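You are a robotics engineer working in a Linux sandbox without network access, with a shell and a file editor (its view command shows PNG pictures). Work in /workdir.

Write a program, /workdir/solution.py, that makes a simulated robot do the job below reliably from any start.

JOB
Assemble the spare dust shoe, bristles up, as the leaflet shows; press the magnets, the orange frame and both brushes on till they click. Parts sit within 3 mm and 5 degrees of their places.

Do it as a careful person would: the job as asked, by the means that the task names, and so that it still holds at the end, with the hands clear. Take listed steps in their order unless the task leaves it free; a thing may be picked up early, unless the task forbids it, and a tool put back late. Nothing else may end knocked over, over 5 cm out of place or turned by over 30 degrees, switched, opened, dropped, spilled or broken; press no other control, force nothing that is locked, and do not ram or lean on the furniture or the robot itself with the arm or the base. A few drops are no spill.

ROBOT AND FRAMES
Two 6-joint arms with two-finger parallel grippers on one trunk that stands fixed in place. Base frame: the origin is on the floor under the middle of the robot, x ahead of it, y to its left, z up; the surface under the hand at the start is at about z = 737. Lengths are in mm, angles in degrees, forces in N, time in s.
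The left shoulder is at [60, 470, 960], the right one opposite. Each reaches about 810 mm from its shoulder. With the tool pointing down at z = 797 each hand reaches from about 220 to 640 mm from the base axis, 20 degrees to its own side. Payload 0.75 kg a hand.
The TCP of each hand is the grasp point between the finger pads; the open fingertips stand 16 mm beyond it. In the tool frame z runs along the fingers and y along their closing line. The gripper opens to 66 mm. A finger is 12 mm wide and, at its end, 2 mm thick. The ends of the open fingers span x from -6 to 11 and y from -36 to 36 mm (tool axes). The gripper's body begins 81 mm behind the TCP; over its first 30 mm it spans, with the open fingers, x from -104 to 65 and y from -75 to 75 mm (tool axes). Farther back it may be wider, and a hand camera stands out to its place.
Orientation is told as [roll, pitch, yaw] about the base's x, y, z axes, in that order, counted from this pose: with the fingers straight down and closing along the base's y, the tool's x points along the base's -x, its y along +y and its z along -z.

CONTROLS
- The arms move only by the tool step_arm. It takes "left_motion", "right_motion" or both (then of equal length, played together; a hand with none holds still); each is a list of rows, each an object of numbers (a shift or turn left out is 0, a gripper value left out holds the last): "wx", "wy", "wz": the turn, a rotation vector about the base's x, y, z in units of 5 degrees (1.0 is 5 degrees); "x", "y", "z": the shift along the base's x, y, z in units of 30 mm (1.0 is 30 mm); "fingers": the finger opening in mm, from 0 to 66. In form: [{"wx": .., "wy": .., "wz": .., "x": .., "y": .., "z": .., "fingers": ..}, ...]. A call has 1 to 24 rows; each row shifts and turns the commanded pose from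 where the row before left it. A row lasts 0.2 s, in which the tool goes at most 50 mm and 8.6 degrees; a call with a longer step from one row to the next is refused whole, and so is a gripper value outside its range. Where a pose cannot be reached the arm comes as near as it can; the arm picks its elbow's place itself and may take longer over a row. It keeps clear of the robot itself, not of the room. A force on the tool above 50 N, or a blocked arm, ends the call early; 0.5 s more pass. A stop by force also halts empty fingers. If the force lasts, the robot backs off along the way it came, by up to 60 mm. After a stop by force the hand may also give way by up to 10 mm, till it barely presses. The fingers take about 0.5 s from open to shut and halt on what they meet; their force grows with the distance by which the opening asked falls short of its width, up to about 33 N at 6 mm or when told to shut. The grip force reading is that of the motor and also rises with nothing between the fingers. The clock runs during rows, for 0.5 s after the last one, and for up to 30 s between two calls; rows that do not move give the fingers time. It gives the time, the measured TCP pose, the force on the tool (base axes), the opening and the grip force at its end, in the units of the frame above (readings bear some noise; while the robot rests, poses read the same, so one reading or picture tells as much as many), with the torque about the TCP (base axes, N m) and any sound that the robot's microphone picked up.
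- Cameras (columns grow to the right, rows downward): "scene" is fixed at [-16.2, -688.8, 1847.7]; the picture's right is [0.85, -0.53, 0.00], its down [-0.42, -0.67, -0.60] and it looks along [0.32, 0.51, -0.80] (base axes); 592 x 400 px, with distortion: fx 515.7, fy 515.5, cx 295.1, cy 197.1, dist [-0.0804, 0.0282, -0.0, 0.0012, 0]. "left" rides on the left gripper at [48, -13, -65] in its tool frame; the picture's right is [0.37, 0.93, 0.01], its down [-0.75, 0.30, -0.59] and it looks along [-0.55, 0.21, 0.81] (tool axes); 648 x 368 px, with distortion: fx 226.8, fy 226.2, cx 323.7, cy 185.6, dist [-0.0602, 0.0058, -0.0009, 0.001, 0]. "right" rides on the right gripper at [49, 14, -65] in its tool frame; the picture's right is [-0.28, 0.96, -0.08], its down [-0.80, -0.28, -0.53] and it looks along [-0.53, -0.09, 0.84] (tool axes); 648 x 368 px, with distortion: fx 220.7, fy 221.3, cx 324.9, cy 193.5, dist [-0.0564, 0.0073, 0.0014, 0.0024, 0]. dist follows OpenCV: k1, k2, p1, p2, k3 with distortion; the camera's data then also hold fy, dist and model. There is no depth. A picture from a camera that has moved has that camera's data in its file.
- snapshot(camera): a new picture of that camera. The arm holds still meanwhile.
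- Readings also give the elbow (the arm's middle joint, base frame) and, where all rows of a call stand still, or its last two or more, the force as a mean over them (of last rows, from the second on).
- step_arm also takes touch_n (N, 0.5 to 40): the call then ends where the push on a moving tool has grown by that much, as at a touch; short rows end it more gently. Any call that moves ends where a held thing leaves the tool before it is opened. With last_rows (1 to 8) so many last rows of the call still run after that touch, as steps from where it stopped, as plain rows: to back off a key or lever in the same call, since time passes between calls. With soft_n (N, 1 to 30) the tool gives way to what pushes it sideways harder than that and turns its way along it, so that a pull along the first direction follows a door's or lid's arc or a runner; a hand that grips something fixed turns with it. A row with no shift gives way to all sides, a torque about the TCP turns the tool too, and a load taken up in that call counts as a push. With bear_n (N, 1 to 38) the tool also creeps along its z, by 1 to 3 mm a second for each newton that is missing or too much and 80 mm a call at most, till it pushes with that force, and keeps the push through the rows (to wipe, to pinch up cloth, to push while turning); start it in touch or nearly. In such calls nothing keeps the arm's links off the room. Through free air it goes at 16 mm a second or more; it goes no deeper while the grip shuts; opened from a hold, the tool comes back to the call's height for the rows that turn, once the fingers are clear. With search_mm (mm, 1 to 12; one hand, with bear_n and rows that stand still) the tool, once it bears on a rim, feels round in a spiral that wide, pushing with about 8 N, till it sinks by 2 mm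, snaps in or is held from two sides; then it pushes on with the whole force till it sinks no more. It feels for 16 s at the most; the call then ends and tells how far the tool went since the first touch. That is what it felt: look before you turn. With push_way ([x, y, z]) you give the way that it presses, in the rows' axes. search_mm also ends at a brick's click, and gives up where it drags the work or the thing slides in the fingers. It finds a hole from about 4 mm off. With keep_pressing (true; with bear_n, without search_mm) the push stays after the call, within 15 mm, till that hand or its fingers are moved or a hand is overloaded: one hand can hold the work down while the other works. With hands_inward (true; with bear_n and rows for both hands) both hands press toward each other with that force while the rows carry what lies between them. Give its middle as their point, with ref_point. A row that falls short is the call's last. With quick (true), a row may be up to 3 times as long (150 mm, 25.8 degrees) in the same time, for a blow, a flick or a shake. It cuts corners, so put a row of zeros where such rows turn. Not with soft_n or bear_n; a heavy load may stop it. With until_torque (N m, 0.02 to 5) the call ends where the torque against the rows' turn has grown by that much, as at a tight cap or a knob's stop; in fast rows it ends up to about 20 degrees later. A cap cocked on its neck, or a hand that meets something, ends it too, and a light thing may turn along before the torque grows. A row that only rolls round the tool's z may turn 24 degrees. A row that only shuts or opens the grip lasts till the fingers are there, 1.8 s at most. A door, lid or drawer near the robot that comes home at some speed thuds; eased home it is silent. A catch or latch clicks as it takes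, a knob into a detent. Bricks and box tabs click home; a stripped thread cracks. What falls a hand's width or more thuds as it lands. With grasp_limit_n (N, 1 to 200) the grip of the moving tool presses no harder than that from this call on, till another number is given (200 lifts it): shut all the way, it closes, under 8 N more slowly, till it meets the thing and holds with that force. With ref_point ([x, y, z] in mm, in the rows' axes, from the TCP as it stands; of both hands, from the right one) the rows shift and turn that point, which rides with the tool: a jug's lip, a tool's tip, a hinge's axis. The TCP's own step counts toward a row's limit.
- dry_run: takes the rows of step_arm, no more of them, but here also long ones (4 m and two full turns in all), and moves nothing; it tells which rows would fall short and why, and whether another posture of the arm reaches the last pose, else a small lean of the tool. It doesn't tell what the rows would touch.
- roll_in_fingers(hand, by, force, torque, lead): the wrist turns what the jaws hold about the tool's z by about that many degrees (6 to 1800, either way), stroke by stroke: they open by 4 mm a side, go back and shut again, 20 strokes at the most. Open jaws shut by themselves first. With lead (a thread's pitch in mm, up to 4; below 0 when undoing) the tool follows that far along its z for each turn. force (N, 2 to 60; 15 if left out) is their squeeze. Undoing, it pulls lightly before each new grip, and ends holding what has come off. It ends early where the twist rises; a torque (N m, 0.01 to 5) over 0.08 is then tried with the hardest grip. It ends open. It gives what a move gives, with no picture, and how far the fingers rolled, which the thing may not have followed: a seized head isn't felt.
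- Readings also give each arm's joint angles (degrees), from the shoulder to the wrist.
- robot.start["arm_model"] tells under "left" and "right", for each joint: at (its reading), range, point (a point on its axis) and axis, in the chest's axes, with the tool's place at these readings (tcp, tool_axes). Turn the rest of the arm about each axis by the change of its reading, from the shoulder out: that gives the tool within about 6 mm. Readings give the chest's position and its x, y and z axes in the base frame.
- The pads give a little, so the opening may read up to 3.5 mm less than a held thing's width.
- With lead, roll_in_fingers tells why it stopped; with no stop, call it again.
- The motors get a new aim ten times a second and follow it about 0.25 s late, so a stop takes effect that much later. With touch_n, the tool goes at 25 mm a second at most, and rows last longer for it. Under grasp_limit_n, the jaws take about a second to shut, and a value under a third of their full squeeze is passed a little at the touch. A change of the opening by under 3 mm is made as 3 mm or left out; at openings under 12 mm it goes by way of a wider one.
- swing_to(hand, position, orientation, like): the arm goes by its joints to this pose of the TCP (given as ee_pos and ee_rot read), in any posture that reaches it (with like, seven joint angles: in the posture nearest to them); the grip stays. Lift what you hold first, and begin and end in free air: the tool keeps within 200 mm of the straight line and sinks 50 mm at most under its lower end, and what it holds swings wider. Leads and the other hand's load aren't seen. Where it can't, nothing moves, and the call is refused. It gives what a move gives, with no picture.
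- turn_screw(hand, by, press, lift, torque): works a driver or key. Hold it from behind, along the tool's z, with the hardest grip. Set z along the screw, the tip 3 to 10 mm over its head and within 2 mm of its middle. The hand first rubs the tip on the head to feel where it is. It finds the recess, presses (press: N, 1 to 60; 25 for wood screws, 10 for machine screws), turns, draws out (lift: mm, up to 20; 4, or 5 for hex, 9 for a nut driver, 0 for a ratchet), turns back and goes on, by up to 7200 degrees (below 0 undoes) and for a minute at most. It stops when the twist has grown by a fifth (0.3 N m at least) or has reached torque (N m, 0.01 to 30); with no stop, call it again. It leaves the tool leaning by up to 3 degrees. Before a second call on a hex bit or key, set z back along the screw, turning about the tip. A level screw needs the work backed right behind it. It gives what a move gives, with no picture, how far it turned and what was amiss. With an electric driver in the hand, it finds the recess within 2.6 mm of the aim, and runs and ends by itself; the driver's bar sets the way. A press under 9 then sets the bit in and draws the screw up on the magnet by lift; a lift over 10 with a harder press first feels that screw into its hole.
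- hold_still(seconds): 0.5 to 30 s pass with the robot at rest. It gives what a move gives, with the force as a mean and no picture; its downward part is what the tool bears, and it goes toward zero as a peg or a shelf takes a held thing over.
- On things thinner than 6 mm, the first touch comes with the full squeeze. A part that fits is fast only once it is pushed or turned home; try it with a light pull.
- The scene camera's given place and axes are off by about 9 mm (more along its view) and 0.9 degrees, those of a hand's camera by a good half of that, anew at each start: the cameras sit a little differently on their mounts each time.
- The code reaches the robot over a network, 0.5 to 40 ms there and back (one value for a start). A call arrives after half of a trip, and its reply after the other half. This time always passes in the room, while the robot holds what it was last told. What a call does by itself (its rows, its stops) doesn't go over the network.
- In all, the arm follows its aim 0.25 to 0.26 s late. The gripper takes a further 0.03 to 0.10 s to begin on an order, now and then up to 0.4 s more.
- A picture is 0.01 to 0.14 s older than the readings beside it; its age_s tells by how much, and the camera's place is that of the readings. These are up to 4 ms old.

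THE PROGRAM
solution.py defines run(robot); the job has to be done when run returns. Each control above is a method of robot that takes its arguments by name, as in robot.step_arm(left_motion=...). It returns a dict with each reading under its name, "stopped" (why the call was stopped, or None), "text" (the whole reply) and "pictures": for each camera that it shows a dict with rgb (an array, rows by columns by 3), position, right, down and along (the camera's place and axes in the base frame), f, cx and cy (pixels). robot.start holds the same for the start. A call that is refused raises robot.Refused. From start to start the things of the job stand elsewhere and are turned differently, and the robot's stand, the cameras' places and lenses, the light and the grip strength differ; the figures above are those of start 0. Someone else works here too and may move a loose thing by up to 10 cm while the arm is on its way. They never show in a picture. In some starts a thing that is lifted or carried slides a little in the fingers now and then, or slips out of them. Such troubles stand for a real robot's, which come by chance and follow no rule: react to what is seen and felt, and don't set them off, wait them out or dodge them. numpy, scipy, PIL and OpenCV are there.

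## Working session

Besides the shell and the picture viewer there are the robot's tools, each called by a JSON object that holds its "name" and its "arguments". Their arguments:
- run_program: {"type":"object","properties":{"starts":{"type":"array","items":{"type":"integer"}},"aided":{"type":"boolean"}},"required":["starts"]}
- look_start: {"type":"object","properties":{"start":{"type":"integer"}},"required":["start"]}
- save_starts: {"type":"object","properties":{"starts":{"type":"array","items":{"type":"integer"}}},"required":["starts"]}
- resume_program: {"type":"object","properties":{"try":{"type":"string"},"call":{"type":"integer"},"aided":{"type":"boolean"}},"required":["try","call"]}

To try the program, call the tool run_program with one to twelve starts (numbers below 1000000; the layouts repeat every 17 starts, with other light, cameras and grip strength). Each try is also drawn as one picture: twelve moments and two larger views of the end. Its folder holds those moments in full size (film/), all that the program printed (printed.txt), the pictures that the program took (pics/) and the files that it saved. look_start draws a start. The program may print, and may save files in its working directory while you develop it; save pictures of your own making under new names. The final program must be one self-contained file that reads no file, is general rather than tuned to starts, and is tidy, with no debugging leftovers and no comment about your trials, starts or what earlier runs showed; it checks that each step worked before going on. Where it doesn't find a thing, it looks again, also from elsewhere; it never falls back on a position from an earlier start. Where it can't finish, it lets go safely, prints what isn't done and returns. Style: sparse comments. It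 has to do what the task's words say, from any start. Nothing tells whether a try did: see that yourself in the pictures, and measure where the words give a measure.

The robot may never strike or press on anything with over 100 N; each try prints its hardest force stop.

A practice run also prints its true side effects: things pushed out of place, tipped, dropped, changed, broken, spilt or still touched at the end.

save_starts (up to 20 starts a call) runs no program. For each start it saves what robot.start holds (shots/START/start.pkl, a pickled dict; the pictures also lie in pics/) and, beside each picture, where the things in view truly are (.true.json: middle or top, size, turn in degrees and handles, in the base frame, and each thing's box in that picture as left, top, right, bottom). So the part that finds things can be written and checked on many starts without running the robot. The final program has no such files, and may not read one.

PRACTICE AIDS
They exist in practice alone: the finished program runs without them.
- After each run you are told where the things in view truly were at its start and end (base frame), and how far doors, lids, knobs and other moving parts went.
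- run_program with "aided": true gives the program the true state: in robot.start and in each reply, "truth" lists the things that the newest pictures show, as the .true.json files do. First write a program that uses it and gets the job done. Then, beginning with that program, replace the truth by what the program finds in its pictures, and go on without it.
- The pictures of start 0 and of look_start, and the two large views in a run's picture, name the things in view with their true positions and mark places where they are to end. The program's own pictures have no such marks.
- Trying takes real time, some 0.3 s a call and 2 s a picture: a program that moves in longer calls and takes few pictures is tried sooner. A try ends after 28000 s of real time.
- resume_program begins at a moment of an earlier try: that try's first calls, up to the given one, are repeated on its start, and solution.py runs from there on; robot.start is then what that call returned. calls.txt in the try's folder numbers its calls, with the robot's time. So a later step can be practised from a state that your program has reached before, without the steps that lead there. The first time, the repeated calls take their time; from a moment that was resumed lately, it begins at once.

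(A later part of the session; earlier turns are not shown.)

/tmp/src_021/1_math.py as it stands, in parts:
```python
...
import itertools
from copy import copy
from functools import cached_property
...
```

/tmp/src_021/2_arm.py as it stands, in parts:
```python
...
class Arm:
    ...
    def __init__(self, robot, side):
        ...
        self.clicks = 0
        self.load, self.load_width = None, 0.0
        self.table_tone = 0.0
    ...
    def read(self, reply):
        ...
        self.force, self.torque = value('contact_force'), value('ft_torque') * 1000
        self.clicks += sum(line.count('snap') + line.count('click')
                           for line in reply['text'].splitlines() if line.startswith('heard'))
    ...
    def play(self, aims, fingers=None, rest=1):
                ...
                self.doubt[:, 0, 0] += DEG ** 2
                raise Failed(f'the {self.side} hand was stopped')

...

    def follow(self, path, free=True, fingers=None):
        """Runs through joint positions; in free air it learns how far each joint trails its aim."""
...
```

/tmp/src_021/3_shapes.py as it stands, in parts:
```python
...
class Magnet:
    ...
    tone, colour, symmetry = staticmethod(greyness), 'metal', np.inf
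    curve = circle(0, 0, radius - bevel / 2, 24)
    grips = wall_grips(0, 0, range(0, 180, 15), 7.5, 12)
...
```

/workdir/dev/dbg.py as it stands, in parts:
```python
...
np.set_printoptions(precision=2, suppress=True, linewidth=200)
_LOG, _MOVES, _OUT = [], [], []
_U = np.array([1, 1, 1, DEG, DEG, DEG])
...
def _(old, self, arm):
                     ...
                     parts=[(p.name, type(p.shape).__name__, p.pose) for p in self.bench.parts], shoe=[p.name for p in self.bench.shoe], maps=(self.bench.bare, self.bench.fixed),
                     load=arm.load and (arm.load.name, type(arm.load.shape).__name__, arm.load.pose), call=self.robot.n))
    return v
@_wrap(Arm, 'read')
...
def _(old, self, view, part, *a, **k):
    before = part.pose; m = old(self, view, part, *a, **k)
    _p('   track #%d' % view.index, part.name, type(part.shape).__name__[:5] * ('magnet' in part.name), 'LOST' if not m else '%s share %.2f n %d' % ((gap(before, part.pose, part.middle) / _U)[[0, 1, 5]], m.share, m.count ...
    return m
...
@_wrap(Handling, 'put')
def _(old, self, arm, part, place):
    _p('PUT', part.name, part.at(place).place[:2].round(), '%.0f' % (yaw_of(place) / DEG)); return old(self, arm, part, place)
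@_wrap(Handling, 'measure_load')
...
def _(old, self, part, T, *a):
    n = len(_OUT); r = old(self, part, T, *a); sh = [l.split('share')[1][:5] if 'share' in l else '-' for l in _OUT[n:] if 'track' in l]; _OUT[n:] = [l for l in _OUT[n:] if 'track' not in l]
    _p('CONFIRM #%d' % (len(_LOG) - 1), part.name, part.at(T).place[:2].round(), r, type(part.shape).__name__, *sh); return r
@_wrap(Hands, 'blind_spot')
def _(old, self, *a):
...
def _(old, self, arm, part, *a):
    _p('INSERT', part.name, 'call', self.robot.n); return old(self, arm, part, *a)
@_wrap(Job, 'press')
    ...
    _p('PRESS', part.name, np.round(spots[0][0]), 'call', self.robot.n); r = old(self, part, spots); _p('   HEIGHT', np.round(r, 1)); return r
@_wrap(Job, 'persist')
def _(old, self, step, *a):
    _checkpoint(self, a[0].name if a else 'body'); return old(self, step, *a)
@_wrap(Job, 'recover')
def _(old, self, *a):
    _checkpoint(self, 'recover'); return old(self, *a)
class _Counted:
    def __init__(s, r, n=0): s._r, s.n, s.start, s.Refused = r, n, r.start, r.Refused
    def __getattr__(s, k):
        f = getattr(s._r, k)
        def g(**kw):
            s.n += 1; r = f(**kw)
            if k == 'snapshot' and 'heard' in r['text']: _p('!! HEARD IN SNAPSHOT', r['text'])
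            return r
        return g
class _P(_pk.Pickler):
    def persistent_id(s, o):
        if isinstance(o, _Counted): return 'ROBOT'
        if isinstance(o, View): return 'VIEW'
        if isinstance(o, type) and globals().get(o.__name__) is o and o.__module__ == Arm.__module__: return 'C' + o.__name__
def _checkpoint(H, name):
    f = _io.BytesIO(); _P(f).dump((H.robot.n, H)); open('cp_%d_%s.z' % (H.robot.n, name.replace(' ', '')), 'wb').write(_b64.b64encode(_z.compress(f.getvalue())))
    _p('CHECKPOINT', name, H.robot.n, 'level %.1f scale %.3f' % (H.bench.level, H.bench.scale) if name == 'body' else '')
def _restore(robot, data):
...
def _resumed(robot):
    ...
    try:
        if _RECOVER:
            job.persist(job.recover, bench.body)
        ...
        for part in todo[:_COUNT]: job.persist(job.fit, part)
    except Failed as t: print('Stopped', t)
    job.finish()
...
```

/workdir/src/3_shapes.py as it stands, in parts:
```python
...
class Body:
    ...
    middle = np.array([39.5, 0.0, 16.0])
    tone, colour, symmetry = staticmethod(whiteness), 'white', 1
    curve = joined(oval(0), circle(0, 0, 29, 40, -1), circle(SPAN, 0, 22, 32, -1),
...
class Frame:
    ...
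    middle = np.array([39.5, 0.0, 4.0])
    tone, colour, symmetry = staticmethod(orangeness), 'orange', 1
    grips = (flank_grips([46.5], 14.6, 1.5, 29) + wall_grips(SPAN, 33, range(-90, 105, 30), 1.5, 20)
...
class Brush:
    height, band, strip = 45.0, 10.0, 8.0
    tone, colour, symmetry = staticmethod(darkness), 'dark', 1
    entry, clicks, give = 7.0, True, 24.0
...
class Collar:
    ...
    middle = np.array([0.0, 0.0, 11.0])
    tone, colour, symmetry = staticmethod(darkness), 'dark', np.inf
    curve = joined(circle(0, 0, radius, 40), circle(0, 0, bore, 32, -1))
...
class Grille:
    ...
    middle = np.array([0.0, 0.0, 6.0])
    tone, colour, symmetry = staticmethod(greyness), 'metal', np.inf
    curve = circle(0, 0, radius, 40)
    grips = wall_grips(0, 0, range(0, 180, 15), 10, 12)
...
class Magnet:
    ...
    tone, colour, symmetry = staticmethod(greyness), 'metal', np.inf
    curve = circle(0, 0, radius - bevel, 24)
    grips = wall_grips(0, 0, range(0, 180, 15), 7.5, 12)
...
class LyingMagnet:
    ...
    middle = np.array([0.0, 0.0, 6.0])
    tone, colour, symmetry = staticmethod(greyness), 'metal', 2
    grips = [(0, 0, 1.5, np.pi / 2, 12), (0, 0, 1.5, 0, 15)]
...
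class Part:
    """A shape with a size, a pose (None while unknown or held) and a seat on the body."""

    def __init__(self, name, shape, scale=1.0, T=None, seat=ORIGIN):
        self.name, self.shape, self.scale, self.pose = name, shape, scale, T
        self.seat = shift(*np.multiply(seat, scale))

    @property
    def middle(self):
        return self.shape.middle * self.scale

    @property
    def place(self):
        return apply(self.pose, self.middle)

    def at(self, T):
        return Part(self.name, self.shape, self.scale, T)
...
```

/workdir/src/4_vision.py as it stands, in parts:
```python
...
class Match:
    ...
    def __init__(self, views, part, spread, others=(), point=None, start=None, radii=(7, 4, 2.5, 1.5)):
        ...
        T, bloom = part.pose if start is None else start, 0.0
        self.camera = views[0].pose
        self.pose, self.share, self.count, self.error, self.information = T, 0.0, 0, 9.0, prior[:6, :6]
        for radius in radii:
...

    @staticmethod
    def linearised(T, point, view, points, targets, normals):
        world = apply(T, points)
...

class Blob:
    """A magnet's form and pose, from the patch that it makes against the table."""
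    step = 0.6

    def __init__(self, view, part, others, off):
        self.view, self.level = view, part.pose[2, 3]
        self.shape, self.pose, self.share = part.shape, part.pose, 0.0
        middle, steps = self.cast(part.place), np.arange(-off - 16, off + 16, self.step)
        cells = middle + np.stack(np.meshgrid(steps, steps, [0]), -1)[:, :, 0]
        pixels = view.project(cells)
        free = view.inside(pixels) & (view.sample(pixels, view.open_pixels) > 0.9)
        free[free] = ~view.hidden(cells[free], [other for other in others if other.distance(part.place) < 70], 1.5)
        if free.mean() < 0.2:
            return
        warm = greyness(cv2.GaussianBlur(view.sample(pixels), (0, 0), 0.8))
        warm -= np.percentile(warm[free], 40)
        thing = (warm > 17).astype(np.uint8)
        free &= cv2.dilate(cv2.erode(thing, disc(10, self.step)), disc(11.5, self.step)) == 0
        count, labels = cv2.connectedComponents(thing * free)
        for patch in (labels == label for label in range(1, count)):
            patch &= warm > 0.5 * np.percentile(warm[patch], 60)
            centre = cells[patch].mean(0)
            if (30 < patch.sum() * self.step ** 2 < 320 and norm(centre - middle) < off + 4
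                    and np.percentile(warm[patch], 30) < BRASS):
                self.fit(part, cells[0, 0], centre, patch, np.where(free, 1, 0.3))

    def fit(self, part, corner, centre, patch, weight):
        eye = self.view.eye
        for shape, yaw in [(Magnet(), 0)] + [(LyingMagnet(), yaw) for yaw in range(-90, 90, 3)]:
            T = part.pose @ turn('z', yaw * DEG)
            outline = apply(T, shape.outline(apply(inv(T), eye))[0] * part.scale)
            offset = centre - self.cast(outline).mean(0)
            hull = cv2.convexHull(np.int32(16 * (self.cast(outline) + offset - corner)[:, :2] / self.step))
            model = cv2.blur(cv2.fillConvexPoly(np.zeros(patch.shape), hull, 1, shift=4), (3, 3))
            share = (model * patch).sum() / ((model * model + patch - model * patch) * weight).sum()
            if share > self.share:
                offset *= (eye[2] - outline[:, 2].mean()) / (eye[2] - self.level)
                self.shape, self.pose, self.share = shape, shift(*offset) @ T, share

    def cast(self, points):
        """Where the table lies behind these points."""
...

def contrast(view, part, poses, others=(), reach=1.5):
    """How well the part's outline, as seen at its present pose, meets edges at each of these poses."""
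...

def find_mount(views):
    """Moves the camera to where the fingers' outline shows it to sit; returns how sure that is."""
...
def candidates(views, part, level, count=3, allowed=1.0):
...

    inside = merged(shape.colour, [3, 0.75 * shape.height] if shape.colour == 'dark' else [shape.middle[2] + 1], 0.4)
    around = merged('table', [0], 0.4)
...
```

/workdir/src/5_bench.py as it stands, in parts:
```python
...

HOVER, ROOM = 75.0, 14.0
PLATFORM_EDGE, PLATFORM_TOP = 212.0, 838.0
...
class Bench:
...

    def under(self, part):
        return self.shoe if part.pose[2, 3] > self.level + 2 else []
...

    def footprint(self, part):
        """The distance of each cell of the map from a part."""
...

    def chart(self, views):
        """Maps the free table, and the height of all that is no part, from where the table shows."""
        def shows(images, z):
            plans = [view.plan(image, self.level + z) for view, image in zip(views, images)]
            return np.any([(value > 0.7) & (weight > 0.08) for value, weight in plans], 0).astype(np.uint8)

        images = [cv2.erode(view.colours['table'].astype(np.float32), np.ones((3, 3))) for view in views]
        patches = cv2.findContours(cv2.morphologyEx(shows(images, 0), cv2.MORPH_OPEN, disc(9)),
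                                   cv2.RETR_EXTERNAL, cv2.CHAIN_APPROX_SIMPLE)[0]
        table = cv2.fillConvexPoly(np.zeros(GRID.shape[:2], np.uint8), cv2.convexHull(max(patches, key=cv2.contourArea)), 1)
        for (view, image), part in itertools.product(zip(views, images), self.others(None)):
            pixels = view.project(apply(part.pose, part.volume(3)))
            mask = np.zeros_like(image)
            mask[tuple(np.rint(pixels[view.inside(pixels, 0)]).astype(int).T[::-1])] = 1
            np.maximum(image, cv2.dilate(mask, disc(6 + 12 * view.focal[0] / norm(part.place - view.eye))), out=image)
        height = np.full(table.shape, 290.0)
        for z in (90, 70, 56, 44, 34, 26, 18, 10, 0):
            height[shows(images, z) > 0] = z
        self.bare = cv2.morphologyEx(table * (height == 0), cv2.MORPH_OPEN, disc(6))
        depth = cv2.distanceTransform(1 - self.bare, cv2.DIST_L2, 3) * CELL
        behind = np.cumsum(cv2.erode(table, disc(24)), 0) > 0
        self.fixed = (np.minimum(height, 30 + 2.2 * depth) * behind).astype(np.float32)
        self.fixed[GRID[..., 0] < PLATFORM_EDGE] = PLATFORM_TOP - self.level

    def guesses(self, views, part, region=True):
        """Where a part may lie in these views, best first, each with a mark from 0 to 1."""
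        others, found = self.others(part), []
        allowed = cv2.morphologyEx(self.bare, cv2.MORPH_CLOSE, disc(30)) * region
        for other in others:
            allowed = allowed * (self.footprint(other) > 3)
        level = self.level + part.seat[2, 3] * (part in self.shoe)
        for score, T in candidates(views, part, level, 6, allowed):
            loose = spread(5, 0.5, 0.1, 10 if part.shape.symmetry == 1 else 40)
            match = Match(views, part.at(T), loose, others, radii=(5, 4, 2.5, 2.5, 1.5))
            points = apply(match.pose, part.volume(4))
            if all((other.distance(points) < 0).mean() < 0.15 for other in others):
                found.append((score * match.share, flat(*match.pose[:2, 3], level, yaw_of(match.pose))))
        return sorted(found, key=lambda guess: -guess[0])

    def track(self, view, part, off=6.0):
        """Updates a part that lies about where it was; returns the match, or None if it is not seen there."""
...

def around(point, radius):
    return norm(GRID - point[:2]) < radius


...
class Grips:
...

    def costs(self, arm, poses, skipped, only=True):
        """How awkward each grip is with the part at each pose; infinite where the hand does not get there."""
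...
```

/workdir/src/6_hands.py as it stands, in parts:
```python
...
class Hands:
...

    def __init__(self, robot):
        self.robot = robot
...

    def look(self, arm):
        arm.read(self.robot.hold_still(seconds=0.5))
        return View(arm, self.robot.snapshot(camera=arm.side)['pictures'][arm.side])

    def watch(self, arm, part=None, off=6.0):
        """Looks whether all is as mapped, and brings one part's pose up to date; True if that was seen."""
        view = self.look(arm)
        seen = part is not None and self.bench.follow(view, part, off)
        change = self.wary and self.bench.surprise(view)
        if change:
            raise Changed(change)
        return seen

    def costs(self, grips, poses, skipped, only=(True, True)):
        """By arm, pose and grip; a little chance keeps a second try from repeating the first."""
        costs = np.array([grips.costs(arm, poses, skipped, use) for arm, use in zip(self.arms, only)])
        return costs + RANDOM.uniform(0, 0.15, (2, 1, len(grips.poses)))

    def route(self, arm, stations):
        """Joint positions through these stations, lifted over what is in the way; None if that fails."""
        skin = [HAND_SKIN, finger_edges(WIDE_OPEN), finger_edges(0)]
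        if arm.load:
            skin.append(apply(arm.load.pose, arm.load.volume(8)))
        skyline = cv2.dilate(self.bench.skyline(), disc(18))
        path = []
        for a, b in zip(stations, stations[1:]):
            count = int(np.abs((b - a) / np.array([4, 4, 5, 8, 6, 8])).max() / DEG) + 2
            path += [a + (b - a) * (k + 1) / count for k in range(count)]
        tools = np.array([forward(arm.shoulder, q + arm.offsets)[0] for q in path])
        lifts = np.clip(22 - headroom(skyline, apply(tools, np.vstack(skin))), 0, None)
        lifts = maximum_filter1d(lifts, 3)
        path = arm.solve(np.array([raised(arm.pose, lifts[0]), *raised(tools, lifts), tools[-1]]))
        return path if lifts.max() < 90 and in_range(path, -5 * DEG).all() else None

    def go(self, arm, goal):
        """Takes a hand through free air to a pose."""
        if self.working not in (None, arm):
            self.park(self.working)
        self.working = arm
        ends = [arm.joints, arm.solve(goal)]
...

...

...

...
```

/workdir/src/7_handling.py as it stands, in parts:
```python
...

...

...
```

View /tmp/a.png

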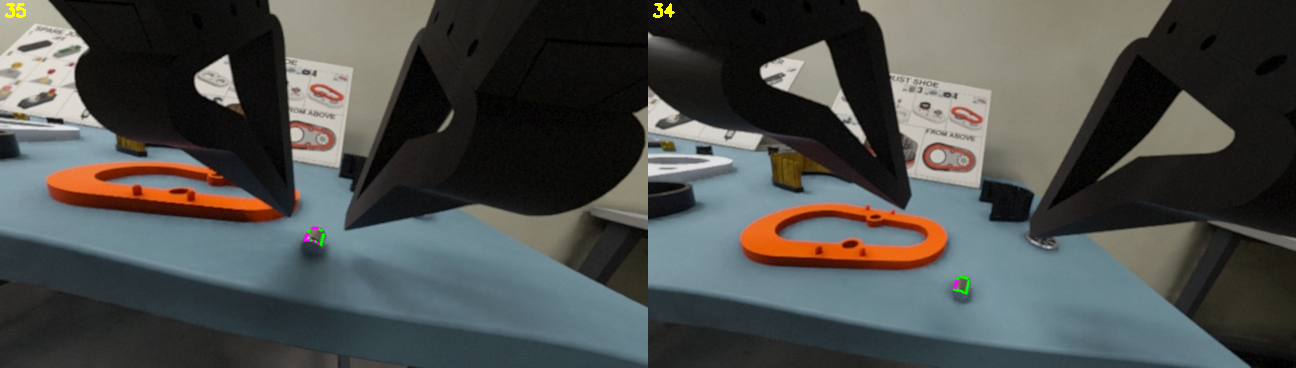

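```bash
cd /workdir/dev && python3 - <<'P'
from ed import *
span('4_vision.py','class Blob:','def contrast(view,','''class Blob:
    """A magnet's form and pose, from the patch that it makes against the table."""
    step = 0.5

    def __init__(self, view, part, others, off):
        self.shape, self.pose, self.share = part.shape, part.pose, 0.0
        sight = part.place - view.eye
        axes, steps = np.linalg.svd([sight])[2][1:], np.arange(-off - 14, off + 14, self.step)
        rays = sight + np.stack(np.meshgrid(steps, steps), -1) @ axes
        for patch, free in self.patches(view, part, rays, others):
            ray = rays[patch].mean(0)
            if norm(ray - sight) > off + 5:
                continue
            for shape, yaw in [(Magnet(), 0)] + [(LyingMagnet(), yaw) for yaw in range(-90, 90, 3)]:
                T = part.pose @ turn('z', yaw * DEG)
                edge = apply(T, shape.outline(apply(inv(T), view.eye))[0] * part.scale) - view.eye
                offset = ray * edge[:, 2].mean() / ray[2] - edge.mean(0)
                plane = (edge + offset) @ axes.T * (sight @ sight) / ((edge + offset) @ sight)[:, None]
                hull = cv2.convexHull(np.int32(16 * (plane - steps[0]) / self.step))
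                model = cv2.blur(cv2.fillConvexPoly(np.zeros(patch.shape), hull, 1, shift=4), (3, 3))
                share = (model * patch).sum() / ((model * model + patch - model * patch) * (0.3 + 0.7 * free)).sum()
                if share > self.share:
                    self.shape, self.pose, self.share = shape, shift(*offset) @ T, share

    def patches(self, view, part, rays, others):
        """The small grey patches among these rays, each with the rays that nothing else stands in."""
        pixels = view.project(view.eye + rays)
        ground = view.eye + rays * np.clip((part.pose[2, 3] - view.eye[2]) / rays[..., 2:], 1, 2)
        free = view.inside(pixels) & (view.sample(pixels, view.open_pixels) > 0.9)
        free[free] = ~view.hidden(ground[free], [other for other in others if other.distance(part.place) < 70], 1.5)
        if free.mean() < 0.2:
            return
        warm = greyness(cv2.GaussianBlur(view.sample(pixels), (0, 0), 0.9))
        warm -= np.percentile(warm[free], 40)
        thing = (warm > 17).astype(np.uint8)
        free &= cv2.dilate(cv2.erode(thing, disc(10, self.step)), disc(11.5, self.step)) == 0
        count, labels = cv2.connectedComponents(thing * free)
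        for patch in (labels == label for label in range(1, count)):
            patch &= warm > 0.5 * np.percentile(warm[patch], 80).clip(0, BRASS)
            if 25 < patch.sum() * self.step ** 2 < 240 and np.percentile(warm[patch], 30) < BRASS:
                yield patch, free


''')
sub('3_shapes.py','radius - bevel, 24','radius - bevel / 2, 24')
P
python3 x.py | grep -v "Lying True 0.[89]"; python3 y.py
```

```text
Lying True 0.58 Lying 021_start6 122 confirm [ -1.23   0.75 -45.  ]
Magne False 0.82 Lying 020_start10 48 track [ 1.28 -0.41 66.  ]
Magne True 0.68 Magne 021_start3 67 track [3.87 0.28 0.  ]
Magne True 0.90 Magne 021_start0 52 track [-0.5  -0.34  0.  ]
Lying 73 [0.   0.88 0.93 0.94] [1.26 1.   5.45]
Magne 42 [0.75 0.8  0.9  0.92] [ 0.98  1.2  10.18]
0.08131953823950983 26Traceback (most recent call last):
  File "/workdir/dev/y.py", line 3, in <module>
    oldfit=Blob.fit; M,L=Magnet,LyingMagnet
           ^^^^^^^^
AttributeError: type object 'Blob' has no attribute 'fit'
```

```bash
cd /workdir/dev && sed -i 's/oldfit=Blob.fit; //' y.py && python3 y.py; rm -f /tmp/a.png; python3 blobs.py
```

```text
[('Lying', np.float64(-0.02), '020_start2', 47, 77), ('Lying', np.float64(-0.09), '020_start10', 23, 71), ('Lying', np.float64(-0.09), '021_start6', 122, 102), ('Lying', np.float64(-0.12), '021_start3', 34, 74), ('Lying', np.float64(-0.14), '020_start10', 22, 72), ('Lying', np.float64(-0.14), '020_start12', 47, 50), ('Lying', np.float64(-0.14), '021_start6', 37, 68), ('Lying', np.float64(-0.15), '020_start12', 21, 85)]
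[('Magne', np.float64(-0.09), '020_start10', 48, 81), ('Magne', np.float64(0.06), '021_start3', 74, 36), ('Magne', np.float64(0.07), '021_start3', 62, 48), ('Magne', np.float64(0.08), '021_start11', 66, 54), ('Magne', np.float64(0.1), '020_start10', 47, 83), ('Magne', np.float64(0.1), '021_start0', 47, 81), ('Magne', np.float64(0.1), '021_start0', 51, 85), ('Magne', np.float64(0.11), '020_start12', 58, 84)]
[90, 90, 90, 90, 91, 93, 96, 96, 97, 97, 98, 98, 99, 100, 102] [28, 29, 32, 36, 37, 39, 40, 40, 40, 42]
```

View /tmp/a.png

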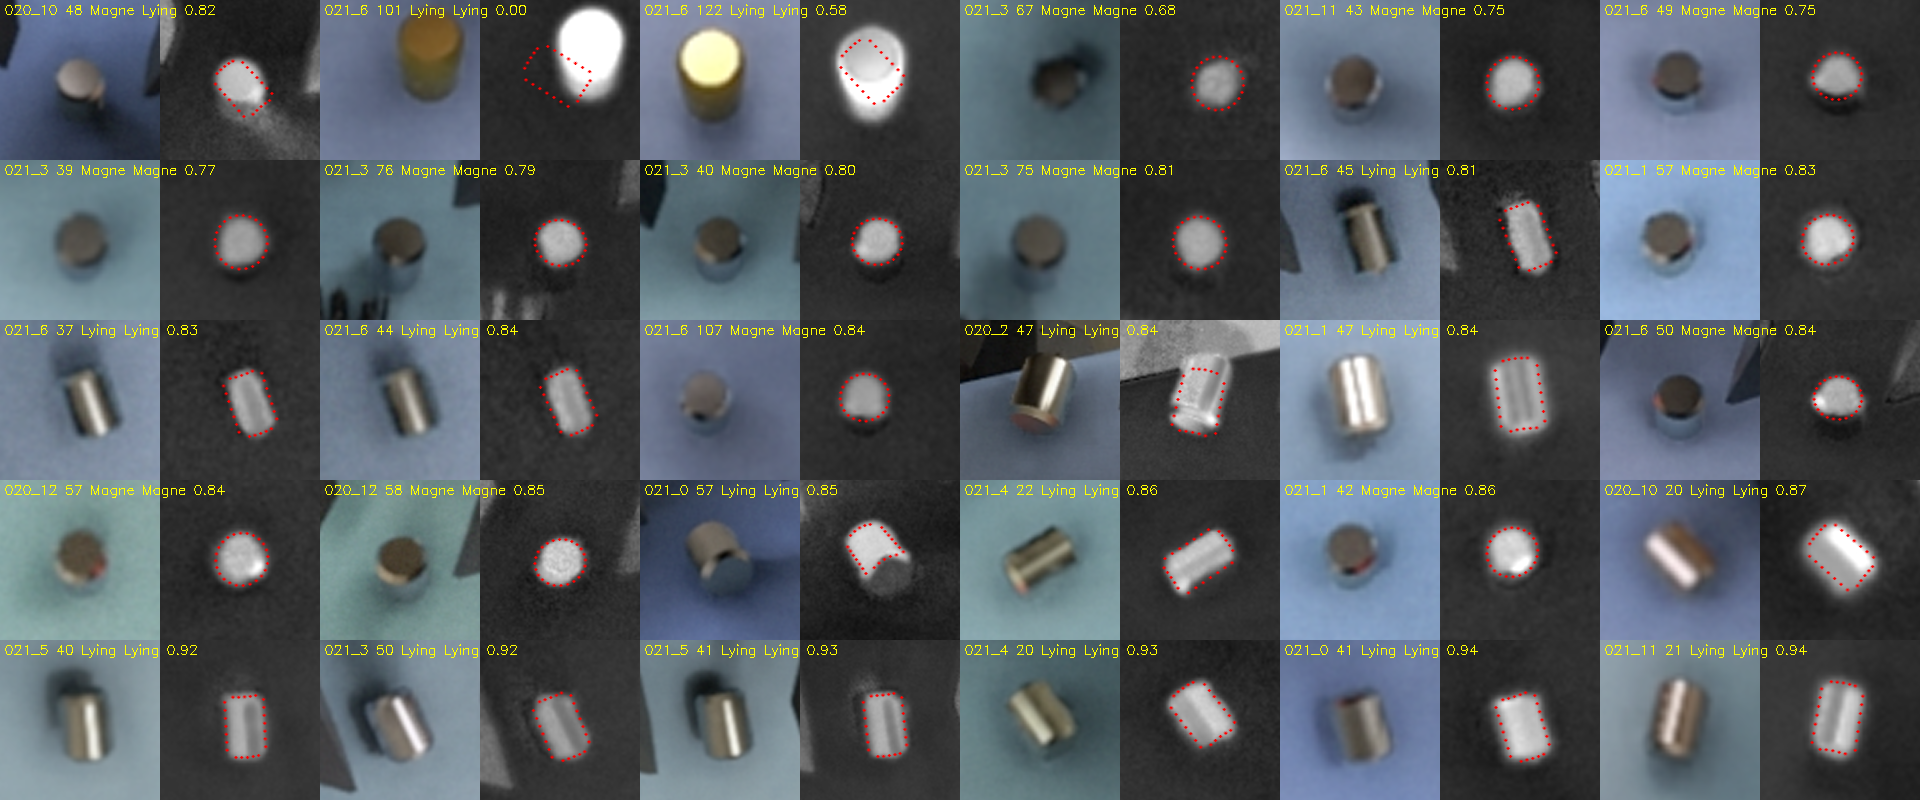

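```bash
cd /workdir/dev && python3 - <<'P'
from ed import *
# ---- arm
sub('2_arm.py','''        self.clicks += sum(line.count('snap')''','''        self.listen(reply)

    def listen(self, reply):
        self.slipped |= 'left the tool' in reply['text']
        self.clicks += sum(line.count('snap')''')
sub('2_arm.py',"self.load, self.load_width = None, 0.0","self.load, self.load_width, self.slipped = None, 0.0, False")
sub('2_arm.py',"raise Failed(f'the {self.side} hand was stopped')","raise Failed(f'the {self.side} hand ' + ('lost its hold' if self.slipped else 'was stopped'))")
# ---- shapes
sub('3_shapes.py',"tone, colour, symmetry = staticmethod(whiteness), 'white', 1","tone, colour, shows_at, symmetry = staticmethod(whiteness), 'white', [16], 1")
sub('3_shapes.py',"tone, colour, symmetry = staticmethod(orangeness), 'orange', 1","tone, colour, shows_at, symmetry = staticmethod(orangeness), 'orange', [5], 1")
sub('3_shapes.py',"tone, colour, symmetry = staticmethod(darkness), 'dark', 1","tone, colour, shows_at, symmetry = staticmethod(darkness), 'dark', [3, 34], 1")
sub('3_shapes.py',"tone, colour, symmetry = staticmethod(darkness), 'dark', np.inf","tone, colour, shows_at, symmetry = staticmethod(darkness), 'dark', [3, 16], np.inf")
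sub('3_shapes.py',"""tone, colour, symmetry = staticmethod(greyness), 'metal', np.inf
    curve = circle(0, 0, radius, 40)""","""tone, colour, shows_at, symmetry = staticmethod(greyness), 'metal', [7], np.inf
    curve = circle(0, 0, radius, 40)""")
sub('3_shapes.py',"tone, colour, symmetry = staticmethod(greyness), 'metal', np.inf","colour, shows_at, symmetry = 'metal', [12], np.inf")
sub('3_shapes.py',"tone, colour, symmetry = staticmethod(greyness), 'metal', 2","colour, shows_at, symmetry = 'metal', [12], 2")
sub('3_shapes.py','''a pose (None while unknown or held) and a seat on the body."""''','''a pose (None while unknown or held), a last known pose and a seat on the body."""''')
sub('3_shapes.py','''self.pose = name, shape, scale, T
''','''self.pose, self.last = name, shape, scale, T, T
''')
sub('3_shapes.py','''    def at(self, T):''','''    @property
    def is_magnet(self):
        return isinstance(self.shape, (Magnet, LyingMagnet))

    def at(self, T):''')
# ---- vision
sub('4_vision.py',"[3, 0.75 * shape.height] if shape.colour == 'dark' else [shape.middle[2] + 1]","shape.shows_at")
sub('4_vision.py','def find_mount(views):','''def vagueness(view, part, doubt, others=()):
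    """How many mm a part may still be off after a match in this view."""
    edge = view.edges_of(part, others)
    J = Match.linearised(part.pose, Frame.middle, view, edge[0], *view.across(part.pose, edge))[0][:, :6]
    return np.sqrt(inv(np.diag(doubt ** -2) + J.T @ J / 8).diagonal() @ [1, 1, 0, 0, 0, NARROW_END ** 2])


def find_mount(views):''')
# ---- bench
sub('5_bench.py','HOVER, ROOM = 75.0, 14.0','HOVER, CARRY, ROOM = 75.0, 28.0, 14.0')
span('5_bench.py','    def under(self, part):','    def footprint(','''    def askew(self, part):
        """Whether a loose part rests on something other than the table."""
        return part.pose[2, 3] > self.level + 2 or tilt_of(part.pose) > 2 * DEG

    def levelled(self, part, T):
        return flat(*T[:2, 3], self.level + part.seat[2, 3] * (part in self.shoe), yaw_of(T))

    def place(self, part, T):
        """Sets a part's pose; the parts of the shoe go together."""
        for member in self.shoe if part in self.shoe else [part]:
            member.pose = None
            if T is not None:
                member.pose = member.last = T @ inv(part.seat) @ member.seat

    def join(self, part):
        self.shoe.append(part)
        self.place(self.body, self.body.last)

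''')
span('5_bench.py','    def chart(self, views):','    def follow(','''    def chart(self, views):
        """Maps the free table, and the height of all that is no part, from where the table shows."""
        uncovered = []
        for view in views:
            uncovered.append(np.ones(view.rgb.shape[:2], np.float32))
            for part in self.others(None):
                pixels = view.project(apply(part.pose, part.volume(3)))
                mask = np.ones_like(uncovered[-1])
                mask[tuple(np.rint(pixels[view.inside(pixels, 0)]).astype(int).T[::-1])] = 0
                uncovered[-1] *= cv2.erode(mask, disc(2 + 4 * view.focal[0] / norm(part.place - view.eye), 1))

        def shows(z, benefit=-0.03):
            plans = [view.plan((view.colours['table'] - 0.35) * free, self.level + z) for view, free in zip(views, uncovered)]
            return (sum(vote * np.sqrt(weight) for vote, weight in plans) + benefit > 0).astype(np.uint8)

        nearest = np.min([self.footprint(part) for part in self.others(None)], 0)
        bare = cv2.morphologyEx(shows(0, 0.06 * (nearest < 50) - 0.03) | (nearest < 8), cv2.MORPH_OPEN, disc(6))
        patches = cv2.findContours(cv2.morphologyEx(cv2.morphologyEx(bare, cv2.MORPH_OPEN, disc(9)), cv2.MORPH_CLOSE, disc(45)),
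                                   cv2.RETR_EXTERNAL, cv2.CHAIN_APPROX_SIMPLE)[0]
        table = cv2.fillConvexPoly(np.zeros_like(bare), cv2.convexHull(max(patches, key=cv2.contourArea)), 1)
        self.bare = bare * table
        height = np.full(table.shape, 290.0)
        for z in (90, 70, 56, 44, 34, 26, 18):
            height[shows(z) > 0] = z
        # What hides much of the table, as a leaflet does, leans back from its foot.
        taken = (self.bare == 0) & (np.cumsum(cv2.erode(table, disc(15)), 0) > 0)
        depth = GRID[..., 0] - np.maximum.accumulate(GRID[..., 0] * ~taken)
        self.fixed = (np.minimum(height, 30 + 2.2 * depth) * taken).astype(np.float32)
        self.fixed[GRID[..., 0] < PLATFORM_EDGE] = PLATFORM_TOP - self.level

    def guesses(self, views, part, region=True):
        """Where a part may lie in these views, best first, each with a mark from 0 to 1."""
        others, found = self.others(part), []
        rivals = [other for other in others if part.shape.colour in ('metal', other.shape.colour)]
        allowed = cv2.morphologyEx(self.bare, cv2.MORPH_CLOSE, disc(30)) * region
        for other in rivals:
            allowed = allowed * (self.footprint(other) > 3)
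        for score, T in candidates(views, part, self.levelled(part, np.eye(4))[2, 3], 6, allowed):
            guess = part.at(T)
            if part.is_magnet:
                near = sorted(views, key=lambda view: norm(view.eye - guess.place) + 999 * ~view.inside(view.project(guess.place)))
                match = max((Blob(view, guess, others, 6) for view in near[:3]), key=lambda blob: blob.share)
            else:
                match = Match(views, guess, spread(5, 0.5, 0.1, 10), others, radii=(5, 4, 2.5, 2.5, 1.5))
            points = apply(match.pose, part.volume(4))
            if all((other.distance(points) < 0).mean() < 0.15 for other in rivals):
                found.append((score * match.share, self.levelled(part, match.pose)))
        return sorted(found, key=lambda guess: -guess[0])

    def match(self, view, part, T, off):
        """The best match for a part shifted and turned a little from a pose, at the same level."""
        part, others = part.at(T), self.others(part)
        if part.is_magnet:
            return Blob(view, part, others, off)
        steps = np.linspace(-off, off, 2 * int(off / 1.2) + 1)
        yaws = np.linspace(-off, off, 5) if part.shape.symmetry == 1 else [0]
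        starts = []
        for yaw in yaws:
            turned = twisted(T, np.r_[0, 0, 0, 0, 0, yaw * DEG], part.middle)
            poses = shift(*np.array(list(itertools.product(steps, steps))).T, 0) @ turned
            scores = contrast(view, part.at(turned), poses, others, reach=2.0)
            starts.append((scores.max(), poses[scores.argmax()]))
        doubt = spread(off / 2, 0.02, 0.01, max(yaws[-1] / 2, 0.01))
        return max((Match([view], part, doubt, others, start=start, radii=(4, 2.5, 1.5))
                    for start in (T, max(starts, key=lambda item: item[0])[1])), key=lambda match: match.share)

    def identify(self, view, part, T):
        """Places a part that lies somewhere near a pose, flat or on what stands there; False if it is not seen."""
        starts = [self.levelled(part, T)] + [T for _, T in self.guesses([view], part, around(part.at(T).place, 35))[:2]]
        level = [self.match(view, part, start, 6) for start in starts]
        leaning = []
        for start in starts if not part.is_magnet and (part not in self.shoe or len(self.shoe) == 1) else []:
            rest = on_map(self.skyline(), apply(start, part.volume(4))).max() - self.level
            leaning += [Match([view], part.at(raised(start, z)), spread(5, 5, 6, 6), self.others(part),
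                              radii=(10, 7, 7, 4, 4, 2.5, 1.5)) for z in (rest - 4, rest / 2) if 0 < rest < 80]
        match = max((match for match in level + leaning if match.sure),
                    key=lambda match: match.share + 0.12 * (match in level), default=None)
        if match:
            part.shape = match.shape
            flat_on_table = norm(gap(self.levelled(part, match.pose), match.pose, part.middle) / spread(9, 3, 3, 9)) < 1
            self.place(part, self.levelled(part, match.pose) if flat_on_table else match.pose)
        return bool(match)

    def track(self, view, part, off):
        """Updates a part that lies about where it was; returns the match, or None if it is not seen there."""
        match = self.match(view, part, part.pose, off)
        if not match.sure or type(match.shape) is not type(part.shape):
            return None
        self.place(part, twisted(part.pose, gap(part.pose, match.pose, part.middle) * [1, 1, 0, 0, 0, 1], part.middle))
        if isinstance(part.shape, Grille):
            part.pose = along_spokes(view, part)
        return match

''')
sub('5_bench.py','''

def around(point, radius):''','''
    def detour(self, part, spots):
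        """The cost of carrying a part to each spot and on to the body, and of leaving it near an edge."""
        places = apply(spots, part.middle)
        edge = on_map(cv2.distanceTransform(self.bare, cv2.DIST_L2, 5) * CELL, places)
        return (norm(places - part.place) + norm(places - self.body.last[:3, 3])) / 600 + 0.8 * ramp(edge, 110, 30)


def around(point, radius):''')
sub('4_vision.py','''        self.camera = views[0].pose
''','''        self.camera, self.shape = views[0].pose, part.shape
''')
sub('4_vision.py','''    @staticmethod
    def linearised(''','''    @property
    def sure(self):
        return self.share > 0.55 and self.count > (25 if self.shape.symmetry == 1 else 12)

    @staticmethod
    def linearised(''')
sub('4_vision.py','''    def patches(self, view''','''    @property
    def sure(self):
        return self.share > 0.66

    def patches(self, view''')
# ---- hands
span('6_hands.py','    def look(self, arm):','    def costs(','''    def look(self, arm):
        arm.read(self.robot.hold_still(seconds=0.5))
        reply = self.robot.snapshot(camera=arm.side)
        arm.listen(reply)
        return View(arm, reply['pictures'][arm.side])

''')
span('6_hands.py','        skin = [HAND_SKIN, finger_edges(WIDE_OPEN)','    def go(','''        held = apply(arm.load.pose, arm.load.volume(8)) if arm.load else finger_edges(WIDE_OPEN)
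        skin = np.vstack([HAND_SKIN, finger_edges(arm.opening), finger_edges(0), held])
        pace = np.array([2.2, 2.2, 3, 6, 4, 8] if arm.load else [4, 4, 5, 8, 6, 8]) * DEG
        path = []
        for a, b in zip(stations, stations[1:]):
            count = int(np.abs((b - a) / pace).max()) + 2
            path += [a + (b - a) * (k + 1) / count for k in range(count)]
        tools = np.array([forward(arm.shoulder, q + arm.offsets)[0] for q in path])
        room = headroom(cv2.dilate(self.bench.skyline(), disc(18)), apply(tools, skin))
        lifts = maximum_filter1d(np.clip(22 - room, 0, None), 5)
        path = arm.solve(np.array([raised(arm.pose, lifts[0]), *raised(tools, lifts),
                                   *raised(tools[-1], np.arange(0, lifts[-1] + 1, 15)[::-1])]))
        return path if lifts.max() < 110 and in_range(path, -5 * DEG).all() else None

''')
span('6_hands.py','    def confirm(',None,'''    def confirm(self, part, T, views):
        """Looks closely whether a part lies near a pose; if so, it is placed there."""
        view = self.close_look(part.at(self.bench.levelled(part, T)).place, 110 if part.shape.symmetry == 1 else 70)
        views += filter(None, [view])
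        return view is not None and self.bench.identify(view, part, T)

    def blind_spot(self, views, near, avoided):
        """The place where the most table is yet to be seen, the nearer to a point the sooner."""
        bench = self.bench
        plans = [view.plan(view.colours['table'], bench.level) for view in views]
        unseen = ramp(np.max([(table > 0.7) * weight for table, weight in plans], 0), 1.0, 0.0)
        unseen *= cv2.morphologyEx(bench.bare, cv2.MORPH_CLOSE, disc(24)) * (bench.fixed < 60)
        for part in bench.others(None):
            unseen *= bench.footprint(part) > 3
        unseen = cv2.blur(unseen ** 3, (7, 7)) / (1 + (norm(GRID - near[:2]) / 120) ** 2)
        for place in avoided:
            unseen *= ~around(place, 50)
        return np.r_[GRID[cheapest(-unseen)], bench.level]

    def find(self, part, views, patience=0):
        """Looks for a part where it was last, then where the views suggest, then where they showed nothing."""
        self.bench.place(part, None)
        if part.last is not None and self.confirm(part, part.last, views):
            return True
        near = np.mean([other.place for other in self.bench.others(None)], 0) if part.last is None else part.last[:3, 3]
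        refuted, searched = [], []
        while True:
            guesses = [T for mark, T in self.bench.guesses(views, part)
                       if mark > 0.15 + 0.15 * sum(norm(part.at(T).place - place) < 15 for place in refuted)]
            if guesses and len(refuted) < 4 + len(searched):
                if self.confirm(part, guesses[0], views):
                    return True
                refuted.append(part.at(guesses[0]).place)
            elif len(searched) < patience:
                searched.append(self.blind_spot(views, near, searched))
                views += filter(None, [self.close_look(searched[-1], 130)])
            else:
                return False

    def lay_out(self):
        """Calibrates, finds the kit and maps the table."""
        views = self.survey()
        bench = self.bench
        for part in bench.parts:
            bench.place(part, next((T for mark, T in bench.guesses(views, part) if mark > 0.15), None))
        bench.chart(views)
        for part in bench.parts:
            self.find(part, views, 8)
        bench.chart(views)

    def look_over(self):
        return [view for arm in sorted(self.arms, key=lambda arm: arm is not self.working) for view in self.overview(arm)]

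    def take_stock(self):
        """Looks the whole bench over and finds what has moved; True if anything had."""
        bench, views = self.bench, self.look_over()
        doubtful = {part: part.pose for part in [bench.anchor, *bench.loose()] if part.pose is None or part.is_magnet
                    or Match(views, part, spread(0.7, 0.3, 0.1, 0.5), bench.others(part), radii=(1.5,)).share < 0.5}
        for part in doubtful:
            if not part.is_magnet:
                bench.place(part, None)
        for part in sorted(doubtful, key=lambda part: (part.is_magnet, doubtful[part] is None)):
            self.find(part, views)
        return any(T is None or part.pose is None or norm(part.at(T).place - part.place) > 8 for part, T in doubtful.items())


''')
# ---- handling
span('7_handling.py','    def pick(','    def measure_load(','''    def watch(self, arm, part=None, off=6.0):
        """Looks whether all is as mapped, and brings the load and one part up to date; True if that was seen."""
        view = self.look(arm)
        if arm.load:
            self.measure_load(view)
        seen = part is not None and self.bench.follow(view, part, off)
        change = self.wary and self.bench.surprise(view)
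        if change:
            raise Changed(change)
        return seen

    def pick(self, arm, part, grips, index):
        bench, grip, width = self.bench, grips.poses[index], grips.width[index]
        round_part, planned, askew = part.shape.symmetry == np.inf, yaw_of(part.pose), bench.askew(part)

        def goal():
            return part.pose @ turn('z', (planned - yaw_of(part.pose)) * round_part) @ grip

        self.go(arm, raised(goal(), HOVER - 40) @ shift(0, 0, -40))
        if not (self.watch(arm, part) or askew) or abs(wrap(yaw_of(part.pose) - planned)) > 25 * DEG:
            bench.place(part, None)
            raise Failed(f'the {part.name} is not where it was')
        arm.line(raised(goal(), part.shape.height + 10 - apply(grip, TIP)[2]), fingers=width + 16)
        self.watch(arm, part, 3)
        arm.line(raised(goal(), 8))
        arm.settle(goal(), within=1.3)
        arm.fingers(0)
        if abs(arm.opening - width + 1) > (2.2 if part.shape.colour == 'metal' and not askew else 6):
            bench.place(part, bench.levelled(part, part.pose))
            bench.place(part, None)
            self.release(arm, width)
            raise Failed(f'the fingers missed the {part.name}')
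        held = inv(arm.pose) @ part.pose
        held[1, 3] -= apply(inv(arm.pose) @ goal(), TIP)[1]
        arm.load, arm.load_width, arm.slipped = part.at(held), arm.opening, False
        bench.place(part, None)
        if part.shape.colour != 'metal':
            self.measure_load(self.look(arm))
        arm.line(raised(arm.pose, CARRY))
        self.feel_load(arm)

    def held_part(self, arm):
        return next(part for part in self.bench.parts if part.name == arm.load.name)

    def feel_load(self, arm):
        part = self.held_part(arm)
        part.last = arm.pose @ arm.load.pose
        if arm.slipped or arm.opening < arm.load_width - max(3.5, 0.4 * arm.load_width):
            arm.load, arm.slipped = None, False
            raise Failed(f'the {part.name} slipped out')

''')
span('7_handling.py','    def put(',None,'''    def put(self, arm, place):
        part = self.held_part(arm)
        self.go(arm, raised(place @ inv(arm.load.pose), CARRY))
        self.watch(arm)
        goal = place @ inv(arm.load.pose)
        arm.line(raised(goal, 8))
        arm.line(raised(goal, -0.7), pace=3, free=False)
        self.feel_load(arm)
        part.shape = arm.load.shape
        self.bench.place(part, place)
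        self.release(arm, arm.load_width + 4)

    def set_down(self, arm):
        """Puts what a hand holds on a near piece of the table that it sees to be free."""
        view = self.look(arm)
        table, weight = view.plan(view.colours['table'], self.bench.level)
        spots = self.bench.spots(arm.load, 900, (table > 0.5) | (weight < 0.1))
        grips = Grips(self.bench, arm.load, [(0, 0, 0, 0, arm.load_width)], [0])
        grips.poses[:] = inv(arm.load.pose)
        costs = (grips.costs(arm, raised(spots, 4), [])[:, 0] + 3 * self.bench.detour(view.load[0], spots)
                 + 2 * (on_map(weight, apply(spots, arm.load.middle)) < 0.1))
        if not np.isfinite(costs.min(initial=np.inf)):
            raise Failed(f'no place to set the {arm.load.name} down')
        self.put(arm, spots[costs.argmin()])

    def relocate(self, part, spots, extra, limit=np.inf):
        """Moves a part to the cheapest of these spots; False if none comes under the limit."""
        grips, beneath = Grips(self.bench, part), self.bench.shoe if self.bench.askew(part) else []
        taking = self.costs(grips, [part.pose], [part])
        if not np.isfinite(taking.min()):
            taking = self.costs(grips, [part.pose], [part, *beneath])
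        costs = (taking + 0.5 * grips.lean + grips.strain + self.costs(grips, spots, [part], np.isfinite(taking))
                 + np.reshape(extra, (-1, 1)))
        if not costs.min(initial=np.inf) < limit:
            return False
        k, spot, index = cheapest(np.where(costs < limit, costs, np.inf) + self.bench.detour(part, spots)[:, None])
        self.pick(self.arms[k], part, grips, index)
        self.put(self.arms[k], spots[spot])
        return True

    def set_aside(self, part, region=True):
        """Moves a part to a region of the table, if it can be near the arm that works on the shoe."""
        spots = self.bench.spots(part, 400, region)
        shoulder = min((arm.shoulder for arm in self.arms), key=lambda point: norm(point - self.bench.body.last[:3, 3]))
        return self.relocate(part, spots, 1.5 * ramp(norm((apply(spots, part.middle) - shoulder)[:, :2]), 500, 720))

    def make_room(self, part):
        """Moves away the neighbour that is most in the way; the body only while little is fitted to it."""
        bench = self.bench
        distance = bench.footprint(part)
        movable = bench.loose() + [bench.body] * (len(bench.shoe) <= 3)
        nearness = {other: distance[bench.footprint(other) < 3].min() - other.shape.height / 2
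                    for other in movable if other.name != part.name and other.pose is not None}
        for other in sorted(nearness, key=nearness.get):
            if nearness[other] < 70 and self.set_aside(other, distance > 55 + other.shape.height):
                return
        raise Failed(f'the hands cannot get at the {part.name}')

    def fetch(self, part, grips, using):
        """Picks a part up with a grip that suits its use (costs by arm and grip) and returns which.

        Where that is not to be had, it shifts the part or a neighbour instead and returns None.
        """
        direct = self.costs(grips, [part.pose], [part])[:, 0] + using
        if direct.min() > using.min() + REGRIP_COST:
            within_reach = around(self.arms[cheapest(using)[0]].shoulder, LEANING_REACH + part.middle[0])
            spots = self.bench.spots(part, 600, within_reach)
            later = (self.costs(grips, spots, [part], using < using.min() + 2.5) + using[:, None]).min((0, 2))
            usable = np.isfinite(later)
            if self.relocate(part, spots[usable], later[usable] + REGRIP_COST, direct.min()):
                return None
        if not np.isfinite(direct.min()):
            return self.make_room(part)
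        k, index = cheapest(direct)
        self.pick(self.arms[k], part, grips, index)
        return k, index

    def stand(self, magnet, next_grips, next_use):
        """Takes a lying magnet with the hand leaning one way and sets it upright leaning the other."""
        grips = Grips(self.bench, magnet, magnet.shape.grips[:1], (-44, -39, -34, 34, 39, 44))
        ahead = np.sign(grips.poses[:, 0, 2])
        grips.poses = shift(-2.5 * ahead, 0, 0) @ grips.poses
        upright = Part(magnet.name, Magnet(), magnet.scale)
        spots = self.bench.spots(upright, 600)
        costs = np.full((2, len(spots), len(ahead)), np.inf)
        turns = {}
        for sign in (1, -1):
            turns[sign] = shift(0, 0, 8.3 * magnet.scale) @ turn('y', sign * TIPPING_TURN) @ shift(*-magnet.middle)
            costs = np.minimum(costs, self.costs(grips, spots @ turns[sign], [magnet], [ahead == sign] * 2))
        onward = self.costs(next_grips, spots, [magnet], next_use < next_use.min() + 0.5) + next_use[:, None]
        costs += (np.minimum(onward.min((0, 2)) - next_use.min(), 2.5) + self.bench.detour(magnet, spots))[:, None]
        costs += 0.5 * (grips.poses[:, 2, 0] < 0)
        if not np.isfinite(costs.min()):
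            raise Failed(f'no place to stand the {magnet.name}')
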